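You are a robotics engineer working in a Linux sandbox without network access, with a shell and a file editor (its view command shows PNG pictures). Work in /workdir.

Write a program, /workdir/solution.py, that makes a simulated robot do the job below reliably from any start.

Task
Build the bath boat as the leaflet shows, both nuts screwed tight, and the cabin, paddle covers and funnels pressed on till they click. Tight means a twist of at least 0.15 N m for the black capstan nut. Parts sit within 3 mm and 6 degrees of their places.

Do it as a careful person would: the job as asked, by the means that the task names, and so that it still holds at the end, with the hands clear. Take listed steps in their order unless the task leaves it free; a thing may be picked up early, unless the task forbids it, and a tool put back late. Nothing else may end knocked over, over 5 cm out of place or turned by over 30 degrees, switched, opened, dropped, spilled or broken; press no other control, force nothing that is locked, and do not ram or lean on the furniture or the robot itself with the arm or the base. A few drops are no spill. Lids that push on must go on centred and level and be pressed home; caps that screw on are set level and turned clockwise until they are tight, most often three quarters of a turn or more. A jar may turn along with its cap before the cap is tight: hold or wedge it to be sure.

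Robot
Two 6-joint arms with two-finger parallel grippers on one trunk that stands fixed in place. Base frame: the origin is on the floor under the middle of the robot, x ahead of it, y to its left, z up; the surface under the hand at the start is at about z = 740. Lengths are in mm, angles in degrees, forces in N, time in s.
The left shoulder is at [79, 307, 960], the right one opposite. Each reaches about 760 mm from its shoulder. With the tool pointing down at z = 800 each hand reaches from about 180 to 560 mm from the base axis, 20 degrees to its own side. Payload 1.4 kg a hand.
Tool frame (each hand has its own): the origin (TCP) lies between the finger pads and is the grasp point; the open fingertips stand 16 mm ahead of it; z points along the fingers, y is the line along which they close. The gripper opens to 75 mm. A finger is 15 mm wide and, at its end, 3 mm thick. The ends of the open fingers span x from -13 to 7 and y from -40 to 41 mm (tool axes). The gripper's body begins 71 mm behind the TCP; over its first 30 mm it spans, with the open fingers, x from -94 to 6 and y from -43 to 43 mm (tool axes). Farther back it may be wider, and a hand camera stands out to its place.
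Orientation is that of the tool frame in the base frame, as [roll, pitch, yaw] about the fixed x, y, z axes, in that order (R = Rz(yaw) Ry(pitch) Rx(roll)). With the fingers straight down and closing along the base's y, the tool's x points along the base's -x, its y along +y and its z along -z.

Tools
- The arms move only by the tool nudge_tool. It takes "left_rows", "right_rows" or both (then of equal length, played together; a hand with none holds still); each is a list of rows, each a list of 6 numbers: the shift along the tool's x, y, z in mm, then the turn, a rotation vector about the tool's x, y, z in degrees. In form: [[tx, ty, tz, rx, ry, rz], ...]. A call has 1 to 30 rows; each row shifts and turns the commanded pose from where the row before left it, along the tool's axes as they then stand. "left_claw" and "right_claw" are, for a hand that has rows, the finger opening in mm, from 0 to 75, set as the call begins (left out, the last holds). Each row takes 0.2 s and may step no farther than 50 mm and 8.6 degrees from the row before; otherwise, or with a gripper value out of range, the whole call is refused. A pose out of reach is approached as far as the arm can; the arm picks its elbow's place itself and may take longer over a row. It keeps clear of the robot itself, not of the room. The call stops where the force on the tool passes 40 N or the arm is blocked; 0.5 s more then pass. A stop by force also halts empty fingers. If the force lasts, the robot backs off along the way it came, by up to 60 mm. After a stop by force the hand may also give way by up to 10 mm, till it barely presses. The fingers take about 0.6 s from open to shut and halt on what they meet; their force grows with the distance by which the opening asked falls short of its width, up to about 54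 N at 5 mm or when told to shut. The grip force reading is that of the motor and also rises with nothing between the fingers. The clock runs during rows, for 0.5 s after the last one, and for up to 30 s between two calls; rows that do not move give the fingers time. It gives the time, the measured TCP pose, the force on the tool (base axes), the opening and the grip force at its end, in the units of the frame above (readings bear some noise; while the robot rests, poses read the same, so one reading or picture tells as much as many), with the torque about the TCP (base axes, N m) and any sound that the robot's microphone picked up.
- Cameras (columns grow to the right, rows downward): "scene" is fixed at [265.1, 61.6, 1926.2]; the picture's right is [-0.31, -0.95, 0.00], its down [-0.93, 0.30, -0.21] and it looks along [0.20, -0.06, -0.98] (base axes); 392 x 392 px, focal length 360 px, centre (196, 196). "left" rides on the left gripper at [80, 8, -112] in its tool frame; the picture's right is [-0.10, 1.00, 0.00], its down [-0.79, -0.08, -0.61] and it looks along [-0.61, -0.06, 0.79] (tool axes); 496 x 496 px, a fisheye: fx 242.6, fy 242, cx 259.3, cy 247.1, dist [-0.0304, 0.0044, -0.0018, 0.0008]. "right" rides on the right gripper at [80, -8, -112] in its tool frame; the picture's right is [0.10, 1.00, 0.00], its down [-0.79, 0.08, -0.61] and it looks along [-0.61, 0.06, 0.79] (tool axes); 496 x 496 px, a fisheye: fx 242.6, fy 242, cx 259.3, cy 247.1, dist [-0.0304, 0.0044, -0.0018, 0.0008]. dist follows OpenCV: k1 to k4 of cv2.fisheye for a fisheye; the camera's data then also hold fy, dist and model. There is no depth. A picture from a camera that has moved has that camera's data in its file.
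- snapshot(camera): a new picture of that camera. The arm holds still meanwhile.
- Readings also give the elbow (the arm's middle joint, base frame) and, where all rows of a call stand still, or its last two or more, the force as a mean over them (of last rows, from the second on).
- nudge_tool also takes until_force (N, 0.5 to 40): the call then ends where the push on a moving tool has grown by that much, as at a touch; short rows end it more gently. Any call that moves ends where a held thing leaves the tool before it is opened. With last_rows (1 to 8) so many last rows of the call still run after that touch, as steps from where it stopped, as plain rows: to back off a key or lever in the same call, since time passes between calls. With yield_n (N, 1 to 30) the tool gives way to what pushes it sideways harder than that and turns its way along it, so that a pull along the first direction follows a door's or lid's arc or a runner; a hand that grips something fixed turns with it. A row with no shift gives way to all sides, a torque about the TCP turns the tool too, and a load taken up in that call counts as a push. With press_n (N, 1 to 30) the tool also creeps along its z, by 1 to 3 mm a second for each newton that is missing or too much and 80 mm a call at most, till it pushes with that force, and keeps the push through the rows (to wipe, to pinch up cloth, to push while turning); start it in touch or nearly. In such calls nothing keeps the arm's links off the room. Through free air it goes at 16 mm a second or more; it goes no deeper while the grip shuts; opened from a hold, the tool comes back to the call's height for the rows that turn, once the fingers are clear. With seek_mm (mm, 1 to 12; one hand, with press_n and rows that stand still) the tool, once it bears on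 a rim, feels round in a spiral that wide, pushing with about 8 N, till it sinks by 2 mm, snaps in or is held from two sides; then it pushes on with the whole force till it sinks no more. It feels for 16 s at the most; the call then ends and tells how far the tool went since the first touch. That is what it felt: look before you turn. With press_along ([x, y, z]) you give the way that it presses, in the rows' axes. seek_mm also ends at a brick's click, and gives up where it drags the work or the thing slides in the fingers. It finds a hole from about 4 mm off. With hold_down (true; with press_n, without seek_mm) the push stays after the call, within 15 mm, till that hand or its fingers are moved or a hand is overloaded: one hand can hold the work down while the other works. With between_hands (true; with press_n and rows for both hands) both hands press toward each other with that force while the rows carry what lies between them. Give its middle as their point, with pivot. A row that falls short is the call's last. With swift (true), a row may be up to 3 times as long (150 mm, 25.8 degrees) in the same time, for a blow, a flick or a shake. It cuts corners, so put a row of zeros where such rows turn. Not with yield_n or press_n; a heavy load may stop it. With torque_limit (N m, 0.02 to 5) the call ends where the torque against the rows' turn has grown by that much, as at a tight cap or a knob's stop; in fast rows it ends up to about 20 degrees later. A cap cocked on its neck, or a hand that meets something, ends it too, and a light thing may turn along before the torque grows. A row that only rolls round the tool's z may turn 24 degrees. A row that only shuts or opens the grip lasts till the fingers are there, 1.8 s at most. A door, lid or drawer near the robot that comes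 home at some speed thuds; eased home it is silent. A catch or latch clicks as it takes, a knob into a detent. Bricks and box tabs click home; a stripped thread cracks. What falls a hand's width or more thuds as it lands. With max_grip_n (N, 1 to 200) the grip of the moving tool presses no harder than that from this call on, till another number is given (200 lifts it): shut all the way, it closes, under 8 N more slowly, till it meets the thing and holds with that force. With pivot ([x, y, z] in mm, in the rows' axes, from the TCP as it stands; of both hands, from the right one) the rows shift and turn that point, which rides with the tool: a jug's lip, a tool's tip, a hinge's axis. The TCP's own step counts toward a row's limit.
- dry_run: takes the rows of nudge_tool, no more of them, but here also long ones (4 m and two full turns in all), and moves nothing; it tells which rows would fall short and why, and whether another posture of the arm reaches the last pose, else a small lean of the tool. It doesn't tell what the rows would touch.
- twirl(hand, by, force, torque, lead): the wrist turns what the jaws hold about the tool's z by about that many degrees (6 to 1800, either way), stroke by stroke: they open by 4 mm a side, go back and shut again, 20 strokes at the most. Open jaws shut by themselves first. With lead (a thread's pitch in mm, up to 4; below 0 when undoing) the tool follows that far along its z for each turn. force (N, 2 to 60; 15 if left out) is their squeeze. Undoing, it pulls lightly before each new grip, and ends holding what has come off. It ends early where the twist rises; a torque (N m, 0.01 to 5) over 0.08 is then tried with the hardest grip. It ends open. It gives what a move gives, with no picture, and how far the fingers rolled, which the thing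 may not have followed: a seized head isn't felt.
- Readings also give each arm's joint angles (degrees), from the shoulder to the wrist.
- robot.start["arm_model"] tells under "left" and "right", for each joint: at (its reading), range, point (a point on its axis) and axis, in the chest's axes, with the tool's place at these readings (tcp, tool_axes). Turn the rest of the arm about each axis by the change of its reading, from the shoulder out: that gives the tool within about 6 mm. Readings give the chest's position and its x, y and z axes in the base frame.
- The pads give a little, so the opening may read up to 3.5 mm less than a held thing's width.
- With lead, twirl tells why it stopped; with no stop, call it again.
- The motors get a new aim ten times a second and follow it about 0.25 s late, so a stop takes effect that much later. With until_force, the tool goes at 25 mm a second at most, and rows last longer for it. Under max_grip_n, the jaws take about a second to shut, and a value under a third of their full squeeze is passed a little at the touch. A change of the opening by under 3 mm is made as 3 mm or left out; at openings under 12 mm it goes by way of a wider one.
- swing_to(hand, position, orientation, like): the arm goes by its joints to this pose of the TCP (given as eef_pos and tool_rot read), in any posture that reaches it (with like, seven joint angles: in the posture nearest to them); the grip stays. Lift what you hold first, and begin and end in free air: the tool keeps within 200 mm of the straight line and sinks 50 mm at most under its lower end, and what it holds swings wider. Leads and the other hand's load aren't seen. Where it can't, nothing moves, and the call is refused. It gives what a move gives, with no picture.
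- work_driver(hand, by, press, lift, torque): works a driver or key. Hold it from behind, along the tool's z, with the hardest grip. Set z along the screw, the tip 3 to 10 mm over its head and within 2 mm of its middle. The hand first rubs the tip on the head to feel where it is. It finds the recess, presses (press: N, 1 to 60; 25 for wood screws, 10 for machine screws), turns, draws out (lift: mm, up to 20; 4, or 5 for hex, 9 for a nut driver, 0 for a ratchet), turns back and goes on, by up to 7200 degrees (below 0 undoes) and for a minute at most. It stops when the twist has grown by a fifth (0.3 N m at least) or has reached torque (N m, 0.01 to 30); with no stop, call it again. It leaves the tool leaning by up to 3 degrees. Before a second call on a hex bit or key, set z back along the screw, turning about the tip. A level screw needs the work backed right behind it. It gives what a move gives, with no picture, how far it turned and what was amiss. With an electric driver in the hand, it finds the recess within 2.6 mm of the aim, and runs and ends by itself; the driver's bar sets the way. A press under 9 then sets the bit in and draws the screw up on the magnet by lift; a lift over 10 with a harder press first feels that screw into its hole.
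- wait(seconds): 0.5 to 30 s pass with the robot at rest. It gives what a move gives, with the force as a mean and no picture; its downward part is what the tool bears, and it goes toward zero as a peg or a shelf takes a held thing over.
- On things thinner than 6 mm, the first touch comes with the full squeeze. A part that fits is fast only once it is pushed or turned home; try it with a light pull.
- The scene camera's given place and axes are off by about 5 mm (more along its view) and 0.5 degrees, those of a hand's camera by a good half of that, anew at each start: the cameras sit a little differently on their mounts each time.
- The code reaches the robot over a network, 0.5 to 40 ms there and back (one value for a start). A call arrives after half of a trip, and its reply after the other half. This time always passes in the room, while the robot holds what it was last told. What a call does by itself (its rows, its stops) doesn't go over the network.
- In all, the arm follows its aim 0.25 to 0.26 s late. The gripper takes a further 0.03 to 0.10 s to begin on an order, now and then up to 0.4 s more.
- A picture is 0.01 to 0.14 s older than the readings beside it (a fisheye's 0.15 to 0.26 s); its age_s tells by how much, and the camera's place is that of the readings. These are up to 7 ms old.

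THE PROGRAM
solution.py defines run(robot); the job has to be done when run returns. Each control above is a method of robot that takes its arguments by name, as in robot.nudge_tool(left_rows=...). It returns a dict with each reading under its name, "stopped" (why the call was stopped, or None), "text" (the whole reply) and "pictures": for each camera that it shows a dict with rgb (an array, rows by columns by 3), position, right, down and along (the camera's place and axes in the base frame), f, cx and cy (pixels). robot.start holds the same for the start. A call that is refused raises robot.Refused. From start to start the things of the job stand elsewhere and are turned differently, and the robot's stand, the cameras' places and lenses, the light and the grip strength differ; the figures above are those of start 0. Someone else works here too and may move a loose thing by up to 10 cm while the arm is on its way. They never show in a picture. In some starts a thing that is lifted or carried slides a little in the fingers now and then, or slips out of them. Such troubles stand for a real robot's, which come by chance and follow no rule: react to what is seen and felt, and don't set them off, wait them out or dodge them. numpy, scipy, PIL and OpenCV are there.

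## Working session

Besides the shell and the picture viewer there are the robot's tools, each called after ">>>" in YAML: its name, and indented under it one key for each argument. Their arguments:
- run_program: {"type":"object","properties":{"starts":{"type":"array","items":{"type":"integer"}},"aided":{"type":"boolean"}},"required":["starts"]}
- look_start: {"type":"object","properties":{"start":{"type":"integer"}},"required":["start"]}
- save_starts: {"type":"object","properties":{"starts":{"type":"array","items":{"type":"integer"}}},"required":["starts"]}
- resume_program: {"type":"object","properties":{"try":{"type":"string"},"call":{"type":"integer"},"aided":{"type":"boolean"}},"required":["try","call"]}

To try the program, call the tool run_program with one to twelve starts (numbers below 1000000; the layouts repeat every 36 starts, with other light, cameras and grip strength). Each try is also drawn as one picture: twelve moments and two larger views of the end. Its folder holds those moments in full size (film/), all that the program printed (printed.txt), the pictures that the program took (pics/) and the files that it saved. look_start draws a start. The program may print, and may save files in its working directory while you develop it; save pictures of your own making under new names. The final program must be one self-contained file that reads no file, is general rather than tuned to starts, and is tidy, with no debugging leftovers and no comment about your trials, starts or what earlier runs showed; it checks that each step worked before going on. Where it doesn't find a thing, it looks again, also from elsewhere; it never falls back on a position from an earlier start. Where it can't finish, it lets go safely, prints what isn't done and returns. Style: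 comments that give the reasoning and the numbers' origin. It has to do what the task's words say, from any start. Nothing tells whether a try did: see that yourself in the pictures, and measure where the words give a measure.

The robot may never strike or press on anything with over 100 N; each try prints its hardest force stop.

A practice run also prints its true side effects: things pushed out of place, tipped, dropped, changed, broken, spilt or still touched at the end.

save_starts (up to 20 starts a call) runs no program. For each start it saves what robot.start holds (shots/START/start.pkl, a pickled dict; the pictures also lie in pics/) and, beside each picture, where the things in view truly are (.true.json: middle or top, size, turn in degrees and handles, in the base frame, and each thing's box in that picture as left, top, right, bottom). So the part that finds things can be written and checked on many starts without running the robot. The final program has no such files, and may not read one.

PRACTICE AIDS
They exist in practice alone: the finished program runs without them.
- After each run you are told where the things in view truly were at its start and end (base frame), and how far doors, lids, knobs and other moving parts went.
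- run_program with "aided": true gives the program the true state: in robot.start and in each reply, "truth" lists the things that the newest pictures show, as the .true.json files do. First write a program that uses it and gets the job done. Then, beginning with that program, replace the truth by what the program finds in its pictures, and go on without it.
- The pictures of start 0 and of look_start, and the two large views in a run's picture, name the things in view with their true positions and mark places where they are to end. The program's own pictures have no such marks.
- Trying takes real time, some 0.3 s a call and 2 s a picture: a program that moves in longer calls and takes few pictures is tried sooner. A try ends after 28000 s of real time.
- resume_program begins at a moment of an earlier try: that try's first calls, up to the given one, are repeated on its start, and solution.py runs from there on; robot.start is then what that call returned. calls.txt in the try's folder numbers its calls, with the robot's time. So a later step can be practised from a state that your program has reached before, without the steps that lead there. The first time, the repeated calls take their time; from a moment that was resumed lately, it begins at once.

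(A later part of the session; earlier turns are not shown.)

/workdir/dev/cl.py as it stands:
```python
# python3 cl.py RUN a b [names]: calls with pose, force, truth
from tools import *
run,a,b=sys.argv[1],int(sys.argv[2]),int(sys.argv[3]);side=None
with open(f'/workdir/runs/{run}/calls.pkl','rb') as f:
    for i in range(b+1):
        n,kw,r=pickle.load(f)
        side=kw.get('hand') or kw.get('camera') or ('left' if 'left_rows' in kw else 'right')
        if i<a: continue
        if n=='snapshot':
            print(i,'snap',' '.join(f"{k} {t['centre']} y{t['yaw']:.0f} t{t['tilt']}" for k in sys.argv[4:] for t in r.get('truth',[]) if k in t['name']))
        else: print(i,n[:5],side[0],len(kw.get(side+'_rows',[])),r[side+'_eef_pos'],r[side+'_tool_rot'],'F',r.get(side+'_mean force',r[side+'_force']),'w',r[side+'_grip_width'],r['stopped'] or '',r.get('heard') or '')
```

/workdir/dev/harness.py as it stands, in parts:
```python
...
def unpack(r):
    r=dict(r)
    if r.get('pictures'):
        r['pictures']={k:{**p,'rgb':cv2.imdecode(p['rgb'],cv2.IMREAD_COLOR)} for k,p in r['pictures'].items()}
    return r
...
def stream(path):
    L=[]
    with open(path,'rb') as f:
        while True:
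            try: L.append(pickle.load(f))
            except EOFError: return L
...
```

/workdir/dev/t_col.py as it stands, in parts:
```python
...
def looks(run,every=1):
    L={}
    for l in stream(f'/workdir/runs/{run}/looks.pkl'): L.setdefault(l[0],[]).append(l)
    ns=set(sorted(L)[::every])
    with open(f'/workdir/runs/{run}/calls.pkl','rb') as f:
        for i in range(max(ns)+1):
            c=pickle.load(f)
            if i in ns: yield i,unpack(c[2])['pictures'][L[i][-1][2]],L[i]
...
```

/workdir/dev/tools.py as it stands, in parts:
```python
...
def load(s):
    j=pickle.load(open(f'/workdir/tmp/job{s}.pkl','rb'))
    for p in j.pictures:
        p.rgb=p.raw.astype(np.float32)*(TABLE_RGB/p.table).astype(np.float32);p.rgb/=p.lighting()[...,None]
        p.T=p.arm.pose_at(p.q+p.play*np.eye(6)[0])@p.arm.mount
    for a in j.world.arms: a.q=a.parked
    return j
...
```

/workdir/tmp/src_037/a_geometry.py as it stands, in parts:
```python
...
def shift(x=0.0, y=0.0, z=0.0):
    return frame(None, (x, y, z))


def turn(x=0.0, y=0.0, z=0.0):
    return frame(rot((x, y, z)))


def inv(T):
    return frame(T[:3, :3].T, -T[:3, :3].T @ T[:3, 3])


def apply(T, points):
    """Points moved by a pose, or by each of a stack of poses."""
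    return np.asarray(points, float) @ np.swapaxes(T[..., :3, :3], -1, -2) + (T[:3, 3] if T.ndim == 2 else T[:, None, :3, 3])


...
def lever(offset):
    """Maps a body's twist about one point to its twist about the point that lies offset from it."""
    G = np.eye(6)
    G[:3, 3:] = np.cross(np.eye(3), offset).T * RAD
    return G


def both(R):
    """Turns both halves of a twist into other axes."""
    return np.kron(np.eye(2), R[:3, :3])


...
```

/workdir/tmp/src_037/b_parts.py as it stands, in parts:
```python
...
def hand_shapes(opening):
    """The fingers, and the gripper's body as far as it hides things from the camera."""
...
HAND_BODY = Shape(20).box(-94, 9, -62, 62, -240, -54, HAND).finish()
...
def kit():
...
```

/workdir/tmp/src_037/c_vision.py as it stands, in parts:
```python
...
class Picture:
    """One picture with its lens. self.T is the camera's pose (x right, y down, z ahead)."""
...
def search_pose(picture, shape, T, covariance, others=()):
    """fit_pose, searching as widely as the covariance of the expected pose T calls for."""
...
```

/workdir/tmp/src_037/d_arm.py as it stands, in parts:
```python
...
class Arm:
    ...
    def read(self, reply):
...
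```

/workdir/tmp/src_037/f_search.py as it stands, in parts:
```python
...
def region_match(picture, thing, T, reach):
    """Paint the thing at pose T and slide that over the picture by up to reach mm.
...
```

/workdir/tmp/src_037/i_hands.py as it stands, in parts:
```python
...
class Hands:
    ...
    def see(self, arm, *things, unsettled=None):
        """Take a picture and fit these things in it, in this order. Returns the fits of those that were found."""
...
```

```bash
cd /workdir/dev; export OMP_NUM_THREADS=1; ./lg 037_91 11 "sightings" | head -24;  python3 cl.py 037_start91 820 842 roof | cut -c1-200; ./lg 037_118 4 "sightings|see " | head -90
```

```text
== 11 roof call 820
 pick roof left at [574 164] lean 30 w 20.2 skew 0 cost 5.2 call 820
 #822 see l roof 1.05/428
 #824 see l roof 1.06/527
 SETBACK the fingers missed the roof
 pick roof left at [573 165] lean 20 w 20.2 skew 0 cost 6.0 call 829
 #831 see l roof 1.17/427
 #833 see l roof 0.96/549
 SETBACK the fingers missed the roof
 pick roof left at [573 165] lean 20 w 20.2 skew 0 cost 8.0 call 838
 #840 see l roof 1.04/471
 #842 see l roof 1.02/514
 SETBACK the fingers missed the roof
 pick roof left at [573 165] lean 20 w 20.2 skew 0 cost 8.2 call 847
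 #849 see l roof 1.15/426
 #851 see l roof 1.24/550
 SETBACK the fingers missed the roof
 pick roof left at [573 165] lean 20 w 20.2 skew 0 cost 10.0 call 858
 #860 see l roof 1.01/479
 #862 see l roof 1.06/486
 SETBACK the fingers missed the roof
 pick roof left at [572 164] lean 20 w 20.2 skew 0 cost 10.2 call 869
 #871 see l roof 1.14/431
 #873 see l roof 1.16/578
820 nudge l 2 [447.7, 1.0, 871.5] [-173.6, 5.2, -128.0] F [-1.02, 0.64, -0.89] w 50.0  
821 nudge l 17 [579.5, 157.4, 815.7] [-179.0, 31.1, -167.9] F [0.57, -0.22, 0.47] w 36.4  
822 snap roof [575.0, 163.0, 748.0] y-168 t0
823 nudge l 6 [593.2, 167.6, 781.3] [-179.8, 31.3, -167.9] F [-2.34, 0.37, 0.51] w 36.4  
824 snap roof [575.0, 163.0, 748.0] y-168 t0
825 nudge l 4 [600.2, 168.3, 764.7] [-179.9, 30.8, -168.1] F [-2.86, 0.64, 0.53] w 36.4  
826 nudge l 2 [604.5, 167.9, 765.4] [-179.7, 31.0, -168.6] F [-1.44, 0.45, 0.37] w 0.0  
827 swing l 0 [604.5, 167.5, 766.4] [-179.8, 31.1, -168.7] F [1.8, -0.9, -0.6] w 0.0  
828 nudge l 2 [604.4, 167.2, 766.0] [-179.8, 31.1, -168.7] F [-0.29, -0.11, 0.23] w 11.9  
829 nudge l 6 [598.3, 166.6, 790.7] [-179.9, 30.9, -168.9] F [2.5, -0.64, -0.48] w 11.9  
830 nudge l 11 [588.0, 164.0, 815.5] [179.6, 21.8, -169.4] F [-2.73, 0.68, 0.15] w 36.0  
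831 snap roof [575.0, 163.0, 748.0] y-168 t0
832 nudge l 5 [599.0, 167.3, 782.3] [-179.9, 20.9, -168.4] F [-1.82, 0.31, -0.19] w 36.0  
833 snap roof [575.0, 163.0, 748.0] y-168 t0
834 nudge l 4 [602.4, 168.9, 764.5] [179.9, 20.6, -168.8] F [-2.12, 0.91, 0.47] w 36.0  
835 nudge l 2 [606.2, 168.0, 764.8] [-179.9, 21.1, -169.1] F [-2.54, 0.61, 0.51] w 0.4  
836 swing l 0 [607.4, 167.1, 765.0] [-179.8, 21.4, -169.1] F [2.9, -1.0, 0.4] w 0.4  
837 nudge l 2 [607.1, 166.8, 766.1] [-179.9, 21.4, -169.1] F [-1.36, 0.25, -0.16] w 12.2  
838 nudge l 6 [599.6, 167.5, 786.3] [179.7, 20.3, -169.4] F [0.3, 0.32, -0.79] w 12.2  
839 nudge l 7 [582.1, 165.8, 802.2] [179.2, 19.2, -169.5] F [4.12, -0.81, 0.02] w 36.4  
840 snap roof [575.0, 163.0, 748.0] y-168 t0
841 nudge l 5 [600.0, 165.7, 782.5] [-179.7, 20.9, -168.3] F [-3.94, 1.05, 0.08] w 36.4  
842 snap roof [575.0, 163.0, 748.0] y-168 t0
== 4 ballast bar call 173
 pick ballast bar left at [243 -57] lean 0 w 17.6 skew 0 cost 1.8 call 173
 held: span 17.8 pinch [0.2 -0 6.6] planned [0 0 8] turned [0 0.1 0.6]
 insert ballast bar lean 0 call 184
 vantage 41 [27 614] 1.0 329 158
 aside [-3.7 -7.1 0] [1 1 1 -1 1 1]
 hover [0 0] [-5.3 0.2 2.3] [0.3 0.7 0] [1.2 -3 4.8]
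 hover [0 0] [-2.1 -0.4 1.5] [-0.1 0.3 -0.3] [0.2 -0.5 2.5]
 hover [0 0] [-1.1 0.3 2] [0.1 0.1 0.1] [-0.3 -0.1 3.6]
 down [-0.7 0.6 1.6] [-1 0.8 3.5]
 hover [0 0] [-1.7 0 0.9] [0 0.3 0.1] [0.7 -0.8 0.8]
 hover [0 0] [-1.5 -0.4 1] [0.2 0.2 -0.1] [-1.1 1.4 1.1]
 hover [0 0] [-0.8 0.1 1.4] [0.2 0.2 0.2] [-0.1 0.7 1.9]
 down [-0.5 -0.1 -0.7] [0.2 -0.7 3.7]
 hover [0 0] [0.3 0.5 1.4] [-0.1 0.2 -0.1] [-0.7 0.3 -0.8]
 down [1 -0.1 1.5] [-2 2.4 2.3]
 hover [0 -0.2] [0.3 -0.1 1] [-0.1 0.1 0.2] [-0.1 0.1 -0.6]
 down [-0.2 1.3 -2.3] [-2.3 2 2.6]
 home [-0.1 1.2 3.4] [-1.9 1.2 2.4]
 home [-0.2 1.2 4] [-2.1 1.4 4.6]
 home [-0.1 1.1 4.7] [-2.1 1 7]
 there [-0.6 0.7 4.2] [-0.3 0.4 0.1] [-0.7 1.4 4]
 hover [0 -0.2] [0.5 0.5 3.5] [-0.1 0 0.2] [-0.4 0.2 -0.8]
 down [0.1 1.8 -0.3] [-0.7 0.6 0.9]
 hover [0 -0.5] [-1.2 1.3 2.3] [0.4 0.1 -0.1] [-0.2 -0.1 -0.8]
 down [-0.8 1.1 2.3] [1.2 -0.8 4.9]
 hover [0 -0.5] [-1.8 2.8 1.9] [0.5 0.5 0.1] [-1.2 1.5 -0.7]
 hover [0 -0.5] [0.4 -1.2 3.9] [-0.2 0.1 0] [0.3 -0.6 -0.8]
 down [1.8 -2.1 1.5] [-0.5 1.2 3.8]
 hover [-0.2 -0.2] [-0.4 -0.8 2.3] [-0.2 -0.1 0] [0.4 -1.1 -0.8]
 down [1.1 -1.9 1.4] [-1.1 2.2 2.5]
 hover [-0.2 0] [0 0 1.4] [0 0 -0.2] [0.6 -1.1 -1]
 down [0.2 0.2 -2.5] [0.1 -0.1 -0.7]
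 home [-0 0.2 2.7] [0.1 0.3 1.1]
 home [0.1 0.1 3.5] [0.3 -0.3 3.7]
 home [0.4 0 4] [-0.5 0.2 5.8]
 home [0.4 0 4.6] [-0.6 0.2 8.2]
 there [0.1 0 4.3] [-0.1 -0.2 -0.2] [1.3 -0.8 4.6]
 hover [0.8 -0.2] [0.7 -1.1 6.1] [-0 -0.2 -0] [-0.4 0.3 -0.5]
 down [0.1 0.1 -3.7] [-1 1.1 0.8]
 home [0.2 0 3] [0.7 -1 3]
 home [0.2 0 3.2] [-1 1 4.2]
 home [0.4 0.2 3.6] [-1.3 0.9 5.9]
 home [0.4 0.1 4.1] [-0.3 -0.4 7.9]
 there [-0.1 -0 3.5] [0.1 -0.1 -0.1] [-0.6 1.2 2.9]
 hover [-0.2 -0.2] [-1 2.9 0.8] [0.2 0.2 -0] [1.4 -1.4 1.2]
 hover [-0.2 -0.2] [1.6 -1.2 6] [-0.1 -0.4 0.1] [-0.3 -0.3 -1]
 down [1.2 -0.6 0.7] [-0.5 0.7 1.8]
 hover [-0.2 -0.2] [-0.2 -0.3 5.3] [-0.1 -0 0.1] [0.7 -0.7 -0.7]
 down [-0.6 0.7 2.1] [0.3 0.3 5.5]
 hover [1 0] [1.1 0.8 3.6] [0 -0 0.1] [-0.4 0.3 -0.8]
 down [1.1 1.4 -0] [0.6 -0.5 2.1]
 hover [-0.2 0.8] [-2.8 2.5 0.7] [0.5 0.5 -0.1] [-2 2 -1.2]
 SETBACK the ballast bar does not go on
 put ballast bar at [256 -40] lean 1 call 294
 pick ballast bar right at [255 -39] lean 0 w 17.6 skew 0 cost 0.1 call 302
 SETBACK the ballast bar is not where it was
 find ballast bar call 308
 SETBACK the ballast bar is nowhere to be seen
 find ballast bar call 339
 SETBACK the ballast bar is nowhere to be seen
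 find ballast bar call 371
 found at [163 48 750] up [0 0 1] call 397
 SETBACK no hand gets at the ballast bar
 SETBACK no hand gets at the ballast bar
 SETBACK no hand gets at the ballast bar
 SETBACK no hand gets at the ballast bar
 SETBACK no hand gets at the ballast bar
 SETBACK no hand gets at the ballast bar
 SETBACK no hand gets at the ballast bar
 SETBACK no hand gets at the ballast bar
 SETBACK no hand gets at the ballast bar
 SETBACK no hand gets at the ballast bar
 SETBACK no hand gets at the ballast bar
 SETBACK no hand gets at the ballast bar
 FAILED ballast bar no hand gets at the ballast bar
 cpu 116
```

```bash
cd /workdir; sed -n 1,188p src/f_search.py
```

```text
from e_world import *

# ------------------------------------------------------------------- finding

LYING = np.array([4, 4, 0.2, 0.3, 0.3, 5])   # the spread of a pose on the table that isn't refined yet


def hand_mask(picture):
    """The pixels that the hand itself hides, or that lie outside the fisheye's circle."""
    if 'hand' not in picture.maps:
        steps = np.arange(0, picture.size, 4) + 1.5
        pixels = np.stack(np.meshgrid(steps, steps), -1).reshape(-1, 2)
        tool = inv(picture.arm.mount)
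        hidden = np.isfinite(cast_scene([(picture.fingers, tool), (HAND_BODY, tool)], picture.rays(pixels))[0])
        hidden = (hidden | ~picture.shows(pixels, 2)).reshape(len(steps), -1).astype(np.uint8)
        picture.maps['hand'] = cv2.resize(cv2.dilate(hidden, np.ones((3, 3))), (picture.size,) * 2,
                                          interpolation=cv2.INTER_NEAREST) > 0
    return picture.maps['hand']


def unhidden(picture, pixels, margin=5):
    return picture.shows(pixels, margin) & (picture.sample(pixels, hand_mask(picture).astype(np.float32)) < 0.5)


def patches(picture, thing):
    """The places where a patch of the thing's colours suggests that it lies."""
    like = np.max([picture.likeness(colour) for colour in thing.colours], axis=0)
    mask = ((like > 0.5) & (like > picture.likeness(TABLE)) & ~hand_mask(picture)).astype(np.uint8)
    mask = cv2.morphologyEx(mask, cv2.MORPH_CLOSE, np.ones((3, 3)))
    count, labels, stats, centres = cv2.connectedComponentsWithStats(mask)
    height = apply(thing.stands[0], thing.pinches[0][0])[2]   # the colours are those round its first pinch
    side = np.sort(thing.shape.high - thing.shape.low)
    places = []
    for i in np.argsort(-stats[1:, 4]) + 1:
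        place = picture.on_plane(centres[i], TABLE_Z + height)
        distance = np.linalg.norm(place - picture.T[:3, 3])
        area = stats[i, 4] * (distance / picture.focal[0]) ** 2
        if stats[i, 4] >= 8 and distance < 750 and thing.least < area < 2 * side[1] * side[2]:
            places.append(place)
    return places


def region_match(picture, thing, T, reach):
    """Paint the thing at pose T and slide that over the picture by up to reach mm.

    Returns a score (1: every pixel has its colour and none of them lies just outside) and the pose.
    """
    shape, seen = thing.shape, inv(picture.T) @ T
    pixels = picture.project(apply(seen, shape.corners))
    step = max(1.0, np.ptp(pixels, axis=0).max() / 48)
    slide = int(reach * picture.focal[0] / np.linalg.norm(apply(seen, shape.middle)) / step) + 1
    columns, rows = (np.arange(a - (3 + slide) * step, b + (3 + slide) * step, step) for a, b in zip(pixels.min(0), pixels.max(0)))
    grid = np.stack(np.meshgrid(columns, rows), -1)
    inner = grid[slide:-slide, slide:-slide]
    painted = cast_scene([(shape, seen)], picture.rays(inner.reshape(-1, 2)), picture.T[2, :3])[1].reshape(inner.shape[:2])
    solid = painted != UNKNOWN
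    known = unhidden(picture, grid, 1)
    around = (cv2.dilate(solid.astype(np.uint8), np.ones((5, 5))) > 0) & ~solid
    table = picture.sample(grid, picture.likeness(TABLE))

    def correlate(values, template):
        return cv2.matchTemplate((values * known).astype(np.float32), template.astype(np.float32), cv2.TM_CCORR)

    colours = set(painted[solid]) - {GLARE, SHADED}
    if not colours:
        return 0.0, T
    like = {colour: picture.sample(grid, picture.likeness(colour)) for colour in colours}
    total = sum(correlate(like[colour] - 0.5 * table, painted == colour) for colour in colours)
    total = total - correlate(np.max([like[colour] for colour in colours], axis=0) * (1 - table), around)
    total /= np.isin(painted, list(colours)).sum()
    row, column = np.unravel_index(np.argmax(total), total.shape)
    middle = apply(T, shape.middle)
    pixel = picture.project(apply(seen, shape.middle)) + step * (np.array([column, row]) - slide)
    return float(total[row, column]), shift(*(picture.on_plane(pixel, middle[2]) - middle)) @ T


def in_view(picture, place, radius):
    """How well a picture shows a ball: the share of it that is clear, over the square of its distance in m."""
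    around = place + radius * np.array([[0, 0, 0], [1, 0, 0], [-1, 0, 0], [0, 1, 0], [0, -1, 0], [0.7, 0.7, 0], [-0.7, 0.7, 0],
                                        [0.7, -0.7, 0], [-0.7, -0.7, 0]])
    clear = unhidden(picture, picture.project(apply(inv(picture.T), around)))
    return clear.mean() ** 4 / (np.linalg.norm(place - picture.T[:3, 3]) / 1000) ** 2


def still_there(pictures, thing):
    """Whether a thing shows where it is thought to be, or that place doesn't show at all."""
    views = [picture for picture in pictures if in_view(picture, thing.middle(), 10) > 4]
    return not views or any(region_match(picture, thing, thing.T, 8)[0] > 0.35 for picture in views)


def guess_pose(world, picture, thing, place):
    """Try every way in which the thing could lie at a place. Returns the best score and pose."""
    guesses = []
    for rest in thing.stands:
        span = 360 if rest[2, 2] < 0.99 else 360 / thing.folds if thing.folds else 1
        for yaw in np.arange(0, span, 15):
            T = shift(place[0], place[1], TABLE_Z) @ turn(z=yaw) @ rest
            guesses.append(region_match(picture, thing, T, 8 + 0.5 * thing.shape.radius))
    guesses.sort(key=lambda guess: -guess[0])
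    return [lay(world, picture, thing, T) for score, T in guesses[:4] if score > max(0.2, 0.7 * guesses[0][0])]


def sightings(world, pictures, thing, allowed=lambda place: True):
    """All that looks like the thing in these pictures, as (score, pose), the best first.

    What lies on the table shows at the same place from everywhere; the leaflet's drawings don't.
    """
    shown = [(i, *place) for i, picture in enumerate(pictures) for place in patches(picture, thing) if allowed(place)]
    shown, found, size = np.reshape(shown, (-1, 4)), [], 12 + 0.6 * thing.shape.radius
    for _ in range(16):
        if len(shown) == 0:
            break
        near = np.linalg.norm(shown[:, None, 1:] - shown[:, 1:], axis=2) < size
        group = near[np.argmax(near.sum(1))]
        place, witnesses, shown = np.median(shown[group, 1:], axis=0), shown[group, 0], shown[~group]
        quality = np.array([in_view(picture, place, 0.8 * thing.shape.radius) for picture in pictures])
        views = [i for i in np.argsort(-quality)[:6] if quality[i] >= 0.2 * quality.max()]
        if len(witnesses) < 0.5 * min(len(views), 4):
            continue
        options = []
        for i in [i for i in views if i in witnesses][:4]:
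            for score, T in guess_pose(world, pictures[i], thing, place):
                # Glare or the arm's shadow may spoil every third view.
                regions = np.sort([region_match(pictures[k], thing, T, 10)[0] for k in views])[len(views) // 3:]
                options.append((score * np.clip(regions.mean() / 0.7, 0, 1), T))
            if max([score for score, T in options], default=0) > 0.6:
                break
        if options:
            found.append(max(options, key=lambda option: option[0]))
    return sorted(found, key=lambda option: -option[0])


def lay(world, picture, thing, T):
    """Refine a guess of a thing lying on the table. Returns a score and the pose."""
    seen = inv(picture.T) @ T
    G = both(inv(picture.T)) @ lever(T[:3, 3] - apply(T, thing.shape.middle)) * [3, 3, 0.3, 0.3, 0.3, 6]
    covariance = G @ G.T + world.doubt(picture, T)
    fit = search_pose(picture, thing.shape, seen, covariance, world.bodies(picture, thing)[:2])
    return (fit.score + fit.support) / 2, picture.T @ fit.T


def laid_flat(thing, T, rests):
    """The pose nearest to T in which the thing lies in one of these ways."""
    def misfit(pose):
        return np.linalg.norm(twist_to(T, pose)[2:])
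    options = []
    for rest in rests:
        for S in thing.symmetries:
            M = T[:3, :3] @ (rest @ S)[:3, :3].T
            yaw = heading((M[0, 0] + M[1, 1], M[1, 0] - M[0, 1]))
            options.append(shift(*apply(T, thing.shape.middle)[:2], TABLE_Z) @ turn(z=yaw) @ rest @ S)
    return min(options, key=misfit)


def footprint(thing, T):
    return cv2.convexHull(apply(T, thing.shape.corners)[:, :2].astype(np.float32))


def gap_to(outline, place):
    """How far a place lies outside a convex outline (negative: inside)."""
    return -cv2.pointPolygonTest(outline, (float(place[0]), float(place[1])), True)


def assign(world, pictures, things, others, enough=0.3, allowed=lambda place: True):
    """Give each of these things the best of its sightings that is off the others and that no twin has taken."""
    taken = [footprint(thing, thing.T) for thing in others if thing.T is not None and not thing.holder]

    def free(place):
        return allowed(place) and all(gap_to(outline, place) > 3 for outline in taken)
    found = {}
    for thing in things:   # twins share their shape, and so their sightings
        if thing.shape not in found:
            found[thing.shape] = sightings(world, pictures, thing, free)
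            print('   sightings', thing.name, [(round(float(s), 2), *apply(T, thing.shape.middle).astype(int).tolist()) for s, T in found[thing.shape]])   # dbg
    options = [(score, thing, T) for thing in things for score, T in found[thing.shape]]
    for score, thing, T in sorted(options, key=lambda option: -option[0]):
        if score > enough and thing.T is None and free(apply(T, thing.shape.middle)):
            world.place(thing, laid_flat(thing, T, thing.stands), LYING)
            taken.append(footprint(thing, thing.T))


def allow_leaning(world, thing, others):
    """What overlaps one of the others may lean on it."""
    corners = apply(thing.T, thing.shape.corners)
    if any(gap_to(footprint(other, other.T), corner) < 2 for other in others for corner in corners):
        world.loosen(thing, [0, 0, 4, 8, 8, 0])
```

```bash
cd /workdir; cat src/e_world.py; dev/lg 037_91 0 | grep -i roof
```

```text
from b_parts import *
from c_vision import *
from d_arm import *

# --------------------------------------------------------------------- world


class World:
    """A Kalman filter over the arms' calibration and the poses of all things.

    Every outline that is fitted in a picture refines the thing's pose and the arm's calibration
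    together. The state is kept in the arms and things themselves; here lives its covariance.
    """

    WOBBLE = np.array([0.9, 0.9, 0.8, 0.2, 0.2, 0.2])        # what the arm model leaves over
    FIT_ERROR = np.array([0.15, 0.15, 0.4, 0.35, 0.35, 0.2])  # what blur and shading do to a fit, camera axes

    def __init__(self, robot, things):
        self.robot, self.things = robot, things
        self.arms = [Arm(robot, side) for side in ('left', 'right')]
        spread = []
        for arm in self.arms:   # per arm: calibration, base, camera mount, wobble
            arm.states = np.split(len(spread) + np.arange(29), [11, 17, 23])
            spread += [1.5, 1.5, 1.5, 2.5, 2.5, 3.5, 0.2, 0.3, 0.3, 0.4, 0.5, 6, 6, 1, 0.4, 0.4, 0,
                       2.5, 2.5, 2.5, 0.2, 0.2, 0.2, *self.WOBBLE]
        for thing in things:
            thing.states = len(spread) + np.arange(6)
            spread += [0.0] * 6
        self.P = np.diag(np.square(spread))
        self.fingers, self.table = {}, {'left': TABLE_RGB, 'right': TABLE_RGB}
        self.lenses = {side: Picture(robot.start['pictures'][side]) for side in self.table}

    # ---- bookkeeping

    def place(self, thing, T, spread, holder=None, pivot=None):
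        """Set a thing's pose afresh, with the spread of its twist."""
        thing.T, thing.holder = T, holder
        self.P[thing.states] = self.P[:, thing.states] = 0
        self.loosen(thing, spread, pivot)

    def spread(self, thing, spread, pivot=None):
        """The covariance of a twist about the pivot, or about the thing's middle."""
        G = np.zeros((len(self.P), 6))
        G[thing.states] = lever(thing.T[:3, 3] - (apply(thing.T, thing.shape.middle) if pivot is None else pivot)) * spread
        return G @ G.T

    def loosen(self, thing, spread, pivot=None):
        self.P += self.spread(thing, spread, pivot)

    def tie(self, thing, base, T, spread):
        """Set a thing's pose to one that shares the errors of the thing it sits on."""
        thing.T, thing.holder = T, None
        G = lever(T[:3, 3] - base.T[:3, 3])
        self.P[thing.states] = G @ self.P[base.states]
        self.P[:, thing.states] = self.P[:, base.states] @ G.T
        self.loosen(thing, spread)

    def sliding(self, things, mm, degrees):
        """The covariance of these things having slid as one: on the table, or between the fingers."""
        first, G = things[0], np.zeros((len(self.P), 6))
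        pivot = first.holder.pinch if first.holder else first.middle()
        spread = np.repeat([mm, degrees], 3) * ([1, 0.1, 1, 0.15, 1, 0.15] if first.holder else [1, 1, 0, 0, 0, 1])
        for thing in things:
            G[thing.states] = lever(thing.T[:3, 3] - pivot) * spread
        return G @ G.T

    def jostle(self, things, mm, degrees):
        self.P += self.sliding(things, mm, degrees)

    def correct(self, change):
        for arm in self.arms:
            calibration, base, mount, wobble = (change[states] for states in arm.states)
            arm.calibration, arm.base, arm.wobble = arm.calibration + calibration, arm.base + base, arm.wobble + wobble
            arm.mount = twisted(arm.mount, mount)
        for thing in self.things:
            if thing.T is not None:
                thing.T = twisted(thing.T, change[thing.states])

    # ---- seeing

    def fingers_of(self, arm):
        opening = round(arm.opening)
        if opening not in self.fingers:
            self.fingers[opening] = hand_shapes(opening)
        return self.fingers[opening]

    def other(self, arm):
        return self.arms[arm is self.arms[0]]

    def look(self, arm):
        reply = self.robot.snapshot(camera=arm.side)
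        arm.listen(reply)
        picture = Picture(reply['pictures'][arm.side], self.table[arm.side])
        self.table[arm.side] = picture.table
        picture.arm, picture.fingers, picture.q, picture.play = arm, self.fingers_of(arm), arm.q, arm.play
        self.renew_wobble(arm)
        picture.T = arm.pose() @ arm.mount
        return picture

    def renew_wobble(self, arm):
        """The wobble is forgotten over some five degrees of joint travel."""
        kept, states = min(np.exp(-arm.travelled / 5), 0.95), arm.states[3]
        arm.wobble, arm.travelled = arm.wobble * kept, 0.0
        self.P[states] *= kept
        self.P[:, states] *= kept
        self.P[states, states] += (1 - kept ** 2) * self.WOBBLE ** 2

    def review(self, pictures, things):
        """Go through earlier pictures again, as if the arms stood where they took them."""
        now = [(arm.q, arm.play) for arm in self.arms]
        for picture in pictures:
            arm = picture.arm
            arm.q, arm.play, arm.travelled = picture.q, picture.play, np.inf
            self.renew_wobble(arm)
            picture.T = arm.pose() @ arm.mount
            for thing in things:
                self.observe(picture, thing)
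        for arm, stand in zip(self.arms, now):
            (arm.q, arm.play), arm.travelled = stand, np.inf
            self.renew_wobble(arm)

    def bodies(self, picture, without=None):
        """All that may hide something in a picture, with poses in the camera's frame: its own hand comes first."""
        tool, base, other = inv(picture.arm.mount), inv(picture.T), self.other(picture.arm)
        return ([(picture.fingers, tool), (HAND_BODY, tool)]
                + list(zip((self.fingers_of(other), HAND_BODY, HAND_CAMERA), [base @ other.pose()] * 3))
                + [(thing.shape, base @ thing.pose()) for thing in self.things if thing.T is not None and thing is not without])

    def sway(self, arm, point):
        """How the tool's twist about a point, in base axes, changes with the state."""
        G = np.zeros((6, len(self.P)))
        calibration, base, _, wobble = arm.states
        G[:, wobble], G[:, base] = lever(point - arm.pose()[:3, 3]), lever(point - arm.shoulder)
        G[:, calibration] = G[:, wobble] @ arm.jacobian(arm.true_joints(arm.q)) @ arm.error_terms(arm.q)
        return G

    def sensitivity(self, arm, thing, T):
        """How the pose T of a thing in the arm's camera changes with the state. No thing: the fingers."""
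        H, camera = np.zeros((6, len(self.P))), arm.pose() @ arm.mount
        if thing is not None:
            place = apply(camera, T[:3, 3])
            H = (self.sway(thing.holder, place) if thing.holder else H) - self.sway(arm, place)
            H[:, thing.states] = both(thing.holder.pose()) if thing.holder else np.eye(6)
            H = both(inv(camera)) @ H
        H[:, arm.states[2]] = -both(inv(arm.mount)) @ lever(arm.mount[:3, :3] @ T[:3, 3])
        return H

    def doubt(self, picture, T):
        """The covariance of where a known pose T appears in the picture, as far as it is due to the arm."""
        probe = self.things[0]
        H = self.sensitivity(picture.arm, probe, inv(picture.T) @ T)
        H[:, probe.states] = 0
        return H @ self.P @ H.T + np.diag(self.FIT_ERROR ** 2)

    def observe(self, picture, thing=None, enough=0.75, upsets=()):
        """Fit a thing (or the fingers) in the newest picture and learn from it. Returns the fit, if it is good.

        upsets are the covariances of ever greater mishaps; one is believed only if it makes for a clearly better fit.
        """
        arm = picture.arm
        if thing is None:
            shape, T, others = picture.fingers, inv(arm.mount), [(HAND_BODY, inv(arm.mount))]
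        else:
            shape, T, others = thing.shape, inv(picture.T) @ thing.pose(), self.bodies(picture, thing)
        H, options = self.sensitivity(arm, thing, T), []
        # Polished steel's edges shift with what they mirror, so its size says little about its distance and tilt.
        error = self.FIT_ERROR * ([1, 1, 6, 6, 6, 1] if thing and STEEL in thing.colours else 1)
        for k, upset in enumerate((0, *upsets)):
            S = H @ (self.P + upset) @ H.T + np.diag(error ** 2)
            fit = search_pose(picture, shape, T, S, others)
            options.append((fit.merit - 0.12 * k, fit, S, self.P + upset))
            _, fit, S, P = max(options, key=lambda option: option[0])
            if fit.merit > (0.75 if k else 1.05) or fit.length < 60:   # a scrap of outline can't prove a mishap
                break
        self.last = fit   # dbg
        if fit.merit < enough:
            return None
        prior = np.linalg.inv(S)
        gain = P @ H.T @ prior
        self.correct(gain @ twist_to(T, fit.T))
        P = P - gain @ (S - np.linalg.inv(prior + fit.information)) @ gain.T
        self.P = (P + P.T) / 2
        picture.T = arm.pose() @ arm.mount
        return fit
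 sightings roof [(0.8, 573, 164, 748)]
```

```bash
cd /workdir; cat dev/lk.py; cat dev/tools.py; sed -n 95,273p src/c_vision.py
```

```text
# python3 lk.py RUN n1 n2:name ... [half=..] [N=..] [raw=1]: overlays of recorded looks
from tools import *
def main(run,*args):
    opt=dict(a.split('=') for a in args if '=' in a);N=int(opt.get('N',330));K={t.name:t for t in kit()}
    want=[a.split(':') for a in args if '=' not in a];ns={int(w[0]) for w in want}
    C={}
    with open(f'/workdir/runs/{run}/calls.pkl','rb') as f:
        for i in range(max(ns)+1):
            c=pickle.load(f)
            if i in ns: C[i]=c
    L=stream(f'/workdir/runs/{run}/looks.pkl');ims=[]
    for w in want:
        n=int(w[0]);ls=[l for l in L if l[0]==n];_,T,side,mount,op,_,_,_,_,poses=ls[-1]
        p=Picture(unpack(C[n][2])['pictures'][side]);p.T=T
        names=[l[5] for l in ls];focus=[k for k in K if w[1] in k][0] if len(w)>1 else names[0]
        items=[(K[k].shape,poses[k]) for k in names];hand=[(hand_shapes(op),inv(mount)),(HAND_BODY,inv(mount))]
        if 'fing' in opt: items.append(hand.pop(0))
        c=p.project(apply(poses[focus],K[focus].shape.middle));half=float(opt.get('half',55))
        if half>200: c=np.array([248,248.])
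        if 'raw' in opt: ims.append(overlay(p,[],N,c,half))
        if opt.get('raw')!='2': ims.append(label(overlay(p,items,N,c,half,hand+[(K[k].shape,poses[k]) for k in poses if k not in names]),str(n)))
    out(grid(ims,min(len(ims),int(opt.get('cols',4)))))
if __name__=='__main__': main(*sys.argv[1:])
from vis import *
from harness import *
from j_job import *
NAMES={'blue boat hull':['hull'],'steel ballast bar':['ballast bar'],'orange paddle wheels':['wheels'],'yellow rudder':['rudder'],'brown boat deck':['deck'],'teal cabin roof':['roof'],'cream wheelhouse':['wheelhouse'],'white mast':['mast'],'life ring':['life ring'],'black capstan nut':['first nut','second nut'],'red paddle cover':['red cover'],'green paddle cover':['green cover'],'white boat cabin':['cabin'],'yellow boat funnel':['first funnel','second funnel']}
def load(s):
    j=pickle.load(open(f'/workdir/tmp/job{s}.pkl','rb'))
    for p in j.pictures:
        p.rgb=p.raw.astype(np.float32)*(TABLE_RGB/p.table).astype(np.float32);p.rgb/=p.lighting()[...,None]
        p.T=p.arm.pose_at(p.q+p.play*np.eye(6)[0])@p.arm.mount
    for a in j.world.arms: a.q=a.parked
    return j
def truths(s):
    D={}
    for t in truth(s):
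        D[[n for n in NAMES[t['name']] if n not in D][0]]=t
    return D
def true_poses(t,thing):
    c=np.array(t['centre']);n=thing.name;Z=turn(z=t['yaw']);Rs=[Z]
    if 'cover' in n: Rs=[Z,Z@turn(z=180)]
    if t['tilt']>20:
        if 'funnel' in n: Rs=[turn(z=a)@turn(y=90) for a in range(0,360,15)]
        else: Rs=[Z@turn(x=a*t['tilt']) for a in(1,-1)]
    return [frame(R,c)@shift(*-thing.shape.middle) for R in Rs]
LEAF={0:(735,-146,-19),1:(585,195,8),2:(555,-80,-2),3:(630,155,0),4:(705,80,-4),6:(720,20,0),7:(705,15,-6),8:(805,108,6),9:(630,-100,-10),10:(555,-135,-6),11:(740,-125,-16),12:(590,150,2),13:(660,65,12),14:(655,-140,4),15:(685,-95,-2)}
def leaf(s):
    if s%36 in LEAF: x,y,a=LEAF[s%36];return shift(x,y,740)@turn(z=a)
def leaf_gap(L,P):
    x,y,z=apply(inv(L),P.reshape(-1,3)).T
    return np.maximum.reduce([(LEAN*z-x)*.866,np.abs(y)-212,z-262]).min()
        r = np.hypot(X[..., 0], X[..., 1]) + 1e-9
        theta = np.arctan2(r, X[..., 2])
        t2, k = np.minimum(theta * theta, 2), self.dist
        return self.centre + self.focal * X[..., :2] * (theta * (1 + t2 * (k[0] + t2 * (k[1] + t2 * (k[2] + t2 * k[3])))) / r)[..., None]

    def rays(self, pixels):
        xy = (np.asarray(pixels, float) - self.centre) / self.focal
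        bent = np.linalg.norm(xy, axis=-1, keepdims=True) + 1e-9
        theta, k = bent, self.dist
        for _ in range(5):
            t2 = theta * theta
            theta = bent / (1 + t2 * (k[0] + t2 * (k[1] + t2 * (k[2] + t2 * k[3]))))
        return np.concatenate([xy * np.sin(theta) / bent, np.cos(theta)], -1)

    def shows(self, pixels, margin=5):
        inside = (pixels.min(-1) > margin) & (pixels.max(-1) < self.size - 1 - margin)
        return inside & (np.linalg.norm(pixels - self.centre, axis=-1) < 252 - margin)   # the fisheye's circle

    def sample(self, pixels, image=None):
        image = self.rgb if image is None else image
        if pixels.size == 0:
            return np.zeros(pixels.shape[:-1] + image.shape[2:])
        flat = pixels.reshape(len(pixels), -1, 2).astype(np.float32)
        values = cv2.remap(image, flat, None, cv2.INTER_LINEAR, borderMode=cv2.BORDER_REPLICATE)
        return values.reshape(pixels.shape[:-1] + image.shape[2:])

    def likeness(self, colour):
        if colour not in self.maps:
            like = likeness(chroma(cv2.GaussianBlur(self.rgb, (0, 0), 0.7)), colour)
            if colour in PALE:   # any of them may be burnt out
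                like[(self.raw.max(-1) > 245) & (self.raw.min(-1) > 200)] = 1
            self.maps[colour] = (255 * like).astype(np.uint8)
        return self.maps[colour] / np.float32(255)


class Edges:
    """The edge points of a shape that a picture should show, with the colours on both sides."""

    def __init__(self, picture, shape, T, others=(), spacing=1.5):
        scale = picture.focal[0] / max(np.linalg.norm(apply(T, shape.middle)), 90)
        stride = max(1, int(spacing / (scale * shape.spacing)))
        point, tangent, concave = shape.outline(-T[:3, :3].T @ T[:3, 3], stride)
        P = apply(T, point)
        keep = picture.shows(picture.project(P)) & (P[:, 2] > 5)
        bodies = [(shape, T)] + list(others)
        distance = np.linalg.norm(P, axis=1)
        keep[keep] = cast_scene(bodies, unit(P[keep]))[0] > distance[keep] - 0.7
        point, tangent, concave, P, distance = point[keep], tangent[keep], concave[keep], P[keep], distance[keep]
        pixel = picture.project(P)
        along = picture.project(P + 0.1 * tangent @ T[:3, :3].T) - pixel
        length = np.linalg.norm(along, axis=1) * 10 * shape.spacing * stride
        normal = unit(along)[:, ::-1] * [1, -1]
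        probes = picture.rays(np.vstack([pixel + s * normal for s in (-0.25, 0.25, -1.8, 1.8)]))
        depth, colour, owner = (x.reshape(4, -1) for x in cast_scene(bodies, probes, picture.T[2, :3]))
        # Drop points that something nearer borders on, those that aren't on this shape's skin,
        # and creases so close to a border that the picture can't show the two apart.
        keep = ~((owner > 0) & (depth < distance - 2)).any(0) & (owner[:2] == 0).any(0)
        keep &= (colour[0] != colour[1]) | ((colour[2] == colour[0]) & (colour[3] == colour[0]))
        keep &= (colour[0] == colour[1]) | (colour[2] != colour[3])
        solid = (colour != UNKNOWN) & (colour != GLARE) & (owner == 0)
        colour = colour[2:]
        keep &= solid[:2].any(0) & solid[2:].any(0)
        self.point, self.tangent, self.colour = point[keep], tangent[keep], colour[:, keep]
        self.border = (self.colour[0] != self.colour[1]) & (self.colour != GLARE).all(0)
        # A shaded pale face against the table hardly shows, and its own shadow is easily taken for it.
        self.border &= ~((self.colour == SHADED).any(0) & (self.colour == UNKNOWN).any(0))
        self.hued = self.border & ~np.isin(self.colour, NEUTRAL + (UNKNOWN, PANE)).all(0)
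        self.weight = (np.minimum(length, 6) * np.where(concave, 0.25, 1))[keep] * np.where(self.border, 1, 0.6)
        self.place(picture, T)

    def place(self, picture, T):
        P, tangent = apply(T, self.point), self.tangent @ T[:3, :3].T
        self.pixel = picture.project(P)
        self.normal = unit(picture.project(P + 0.1 * tangent) - self.pixel)[:, ::-1] * [1, -1]
        across = unit(cross(P, tangent))
        gain = 10 * ((picture.project(P + 0.1 * across) - self.pixel) * self.normal).sum(1, keepdims=True)
        self.jacobian = gain * np.c_[across, cross(P - T[:3, 3], across) * RAD]

    def search(self, picture, reach):
        """For each point, the offset (px) of the best edge along its normal and a 0 to 1 trust in it."""
        step = 0.5 if reach < 5 else 1.0
        lag = int(round(2 / step))
        s = np.arange(-int(reach / step) - lag, int(reach / step) + lag + 1) * step
        line = self.pixel[:, None] + s[:, None] * self.normal[:, None]
        aside = 0.7 * self.normal[:, None, ::-1] * [1, -1]
        profile = (picture.sample(line + aside) + picture.sample(line - aside)) / 2
        features = chroma(profile)
        like = np.zeros((2,) + profile.shape[:2])
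        for colour in set(self.colour.ravel()) - {UNKNOWN}:
            rows = (self.colour == colour).any(0)
            sure, may = np.zeros_like(like)
            sure[rows], may[rows] = (likeness([f[rows] for f in features], SHADED if colour in PALE else colour, lenient)
                                     for lenient in (False, True))
            for side in (0, 1):
                like[side] += may * (self.colour[side] == colour)[:, None]
                free = (self.colour[side] == UNKNOWN) & (self.colour[1 - side] == colour)
                like[side][free] = 1 - (0.5 if colour in NEUTRAL else 0.85) * sure[free]
        fits = (0.08 + like[0][:, :-2 * lag]) * (0.08 + like[1][:, 2 * lag:])
        tone = ((TONE[self.colour[1]] - TONE[self.colour[0]]) * ~self.hued)[:, None]
        fits *= np.where(tone * (features[2][:, 2 * lag:] - features[2][:, :-2 * lag]) < 0, 0.2, 1)
        if reach < 5:   # gloss may falsify any colour, so close by a sharp edge counts for something anyway
            fits = np.minimum(fits + 0.3, 1.1)
        # Shadow and shading scale a colour. The direction in colour space that best tells the two sides
        # apart (Fisher's) therefore discounts both, and a shadow beside an edge doesn't shift it.
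        before, after = profile[:, :-2 * lag], profile[:, 2 * lag:]
        direction = after - before
        spread_a, spread_b = 0.1 * before, 0.1 * after
        noise = 5.0 ** 2
        aa, bb, ab = noise + (spread_a ** 2).sum(-1), noise + (spread_b ** 2).sum(-1), (spread_a * spread_b).sum(-1)
        da, db, det = (direction * spread_a).sum(-1), (direction * spread_b).sum(-1), aa * bb - ab * ab
        direction = (direction - spread_a * ((bb * da - ab * db) / det)[..., None]
                     - spread_b * ((aa * db - ab * da) / det)[..., None]) / noise
        direction /= np.sqrt(np.maximum((direction * (after - before)).sum(-1), 1e-6))[..., None]
        half = max(1, lag // 2)
        slope = profile[:, 2 * half:] - profile[:, :-2 * half]
        n = fits.shape[1]
        left, mid, right = ((slope[:, lag - half + k:lag - half + k + n] * direction).sum(-1) for k in (-1, 0, 1))
        peak = (mid >= left) & (mid > right) & (mid > 0)
        strength = np.where(peak, mid ** 2 / (mid ** 2 + np.where(self.hued, 1.0, 0.2)[:, None]), 0) * fits
        s = s[lag:-lag]
        best = np.argmax(strength * np.exp(-0.5 * (s / (0.7 * reach)) ** 2), axis=1)
        rows = np.arange(len(best))
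        left, mid, right = left[rows, best], mid[rows, best], right[rows, best]
        fraction = np.clip(0.5 * (right - left) / np.maximum(2 * mid - left - right, 1e-6), -0.5, 0.5)
        # Light bleeds into the dark side of an edge: by 0.4 px at full contrast, as parts of known size show.
        before, after = before[rows, best].mean(1), after[rows, best].mean(1)
        return s[best] + step * fraction + 0.4 * (after - before) / (after + before + 1), np.minimum(strength[rows, best], 1)


class Fit:
    """A pose in the camera's frame and its information matrix.

    score is the share of the outline (length, in px) that matched; support is that share among
    the edges which fix the worst direction: long sides that match don't vouch for the ends.
    """

    def __init__(self, T, information=np.zeros((6, 6)), score=0.0, support=0.0, length=0.0):
        self.T, self.information, self.score, self.support, self.length = T, information, score, support, length
        self.merit = score + 0.5 * support if length > 25 else 0.0


def fit_pose(picture, shape, T, prior, others=(), reaches=(6, 4, 2.5, 2), anchor=None, spacing=1.5):
    """Pull a shape's outline onto the picture's edges. prior is the information that ties it to anchor."""
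    anchor = T if anchor is None else anchor
    edges = None
    for k, reach in enumerate(reaches):
        if edges is None or k == len(reaches) - 1 or moved > 1.5:
            edges, moved = Edges(picture, shape, T, others, spacing if reach < 5 else max(spacing, 3)), 0
        else:
            edges.place(picture, T)
        if len(edges.point) < 8:
            return Fit(T)
        offset, trust = edges.search(picture, reach)
        if reach > 5:   # from afar only borders between colours can be told apart
            trust = trust * edges.border
        J, step = edges.jacobian, np.zeros(6)
        for width in np.geomspace(0.6 * reach, max(0.45, 0.18 * reach), 6):
            # Edge errors are about 0.4 px and alike over some 8 px of outline.
            weight = edges.weight * trust / (1 + ((offset - J @ step) / width) ** 2) ** 1.5 / (8 * 0.4 ** 2)
            information = (J.T * weight) @ J
            step = np.linalg.solve(information + prior + 1e-6 * np.eye(6),
                                   J.T @ (weight * offset) + prior @ twist_to(T, anchor))
        moved += np.abs(J @ step).max()
        T = twisted(T, step)
    allowed = max(0.7, 0.5 * picture.focal[0] / np.linalg.norm(apply(T, shape.middle)))   # px; the shapes are good to 0.5 mm
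    good = trust * np.exp(-0.5 * ((offset - J @ step) / allowed) ** 2)
    weight = edges.weight * np.where(edges.border, 1, 0.35)
    support = eigh((J.T * weight * good) @ J + 3 * prior, (J.T * weight) @ J + 3 * prior, eigvals_only=True)[0]
    return Fit(T, information, weight @ good / weight.sum(), support, weight.sum())


def search_pose(picture, shape, T, covariance, others=()):
    """fit_pose, searching as widely as the covariance of the expected pose T calls for."""
    edges = Edges(picture, shape, T, others, 6)
    if len(edges.point) < 4:
        return Fit(T)
    reach = min(2.5 * np.sqrt(((edges.jacobian @ covariance) * edges.jacobian).sum(1).max()), 40)
    reaches = [r for r in (32, 20, 12, 7, 4.5) if r < 1.5 * reach] + [3, 2, 2]
    return fit_pose(picture, shape, T, np.linalg.inv(covariance), others, reaches)
```

```bash
cd /workdir/dev; export OMP_NUM_THREADS=1; python3 lk.py 037_start91 822 824 raw=1 half=75 N=280; cat > t_flip.py <<'E'
# for the first two looks at each asymmetric part on the table: believed pose against the one turned end for end
from tools import *
import glob,re
K={t.name:t for t in kit()}
def scores(p,th,T,mount,op):
    hand=[(hand_shapes(op),inv(mount)),(HAND_BODY,inv(mount))]
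    G=both(inv(p.T))@lever(T[:3,3]-apply(T,th.shape.middle))*[2,2,1,1,1,2]
    fit=search_pose(p,th.shape,inv(p.T)@T,G@G.T,hand)
    return fit.merit,fit.score,fit.length,region_match(p,th,p.T@fit.T,2)[0]
for run in sys.argv[1:]:
    log=open(f'/workdir/runs/{run}/log.txt').read();want={}
    for m in re.finditer(r' pick (roof|cabin|\w+ cover|deck|\w+ funnel|rudder) .*\n +#(\d+) see.*\n +#(\d+) see',log):
        if m[1] not in want.values(): want[int(m[2])]=want[int(m[3])]=m[1]
    C={}
    with open(f'/workdir/runs/{run}/calls.pkl','rb') as f:
        for i in range(max(want)+1):
            c=pickle.load(f)
            if i in want: C[i]=c
    o=[]
    for n,T,side,mount,op,name,_,_,ok,poses in stream(f'/workdir/runs/{run}/looks.pkl'):
        if want.get(n)!=name or not ok: continue
        p=Picture(unpack(C[n][2])['pictures'][side]);p.T=T;p.arm=SimpleNamespace(mount=mount);p.fingers=hand_shapes(op);th=K[name];A=T@poses[name];m=apply(A,th.shape.middle)
        a,b=(scores(p,th,X,mount,op) for X in (A,shift(*m)@turn(z=180)@shift(*-m)@A))
        o.append(f'{name.split()[-1][:3]} {a[1]-b[1]:+.2f}')
    print(run[-6:],' '.join(o),flush=True)
E
python3 t_flip.py 037_start91 037_start90 037_start88 037_start87 037_start86 037_start85 037_start108 037_start109 037_start110 037_start115
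```

```text
tart91 cov +0.35 cov +0.38 rud +0.34 rud +0.27 dec +0.45 dec +0.37 cab +0.32 cab +0.57 cov +0.39 cov +0.41 roo -0.14 roo -0.14 fun +0.27 fun +0.20
tart90 rud +0.51 rud +0.42 dec +0.28 dec +0.29 cab +0.49 cab +0.32 cov +0.37 cov +0.42 cov +0.31 cov +0.29 roo +0.19 roo +0.21 fun +0.40 fun +0.34 fun +0.33 fun +0.32
tart88 rud +0.50 rud +0.58 dec +0.36 dec +0.41 cab +0.35 cab +0.34 cov +0.39 cov +0.42 cov +0.35 cov +0.40 roo +0.18 roo +0.13 fun +0.27 fun +0.30 fun +0.45 fun +0.63
tart87 cab +0.36 cab +0.32 fun +0.38 fun +0.55 fun +0.35 fun +0.63 rud +0.45 rud +0.34 dec +0.34 dec +0.37 cov +0.36 cov +0.40 cov +0.33 cov +0.30 roo +0.06 roo +0.12
tart86 rud +0.36 rud +0.42 dec +0.35 dec +0.29 cab +0.54 cab +0.27 cov +0.39 cov +0.32 cov +0.38 cov +0.40 roo +0.08 roo +0.13 fun +0.31 fun +0.39 fun +0.31 fun +0.34
tart85 rud +0.38 rud +0.41 dec +0.35 dec +0.30 cab +0.25 cab +0.24 cov +0.32 cov +0.26 cov +0.22 cov +0.33 roo +0.04 roo +0.04 fun +0.34 fun +0.33 fun +0.35 fun +0.29
art108 rud +0.42 rud +0.51 dec +0.34 dec +0.35 cab +0.32 cab +0.28 cov +0.39 cov +0.48 cov +0.36 cov +0.38 roo +0.18 roo +0.20 fun +0.28 fun +0.19 fun +0.44 fun +0.53
art109 cab +0.06 cab +0.07 rud +0.43 rud +0.37 dec +0.34 dec +0.21 cov +0.25 cov +0.28 cov +0.30 cov +0.27 roo +0.06 roo +0.09 fun +0.29 fun +0.30 fun +0.25 fun +0.23
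art110 fun +0.34 fun +0.37 rud +0.50 rud +0.56 dec +0.37 dec +0.31 cab +0.30 cab +0.13 cov +0.41 cov +0.43 cov +0.39 cov +0.39 roo +0.17 roo +0.12 fun +0.37 fun +0.44
art115 fun +0.30 fun +0.31 rud +0.50 rud +0.46 dec +0.35 dec +0.35 cab +0.32 cab +0.27 cov +0.22 cov +0.35 cov +0.35 cov +0.30 roo +0.12 roo +0.19 fun +0.28 fun +0.18
```

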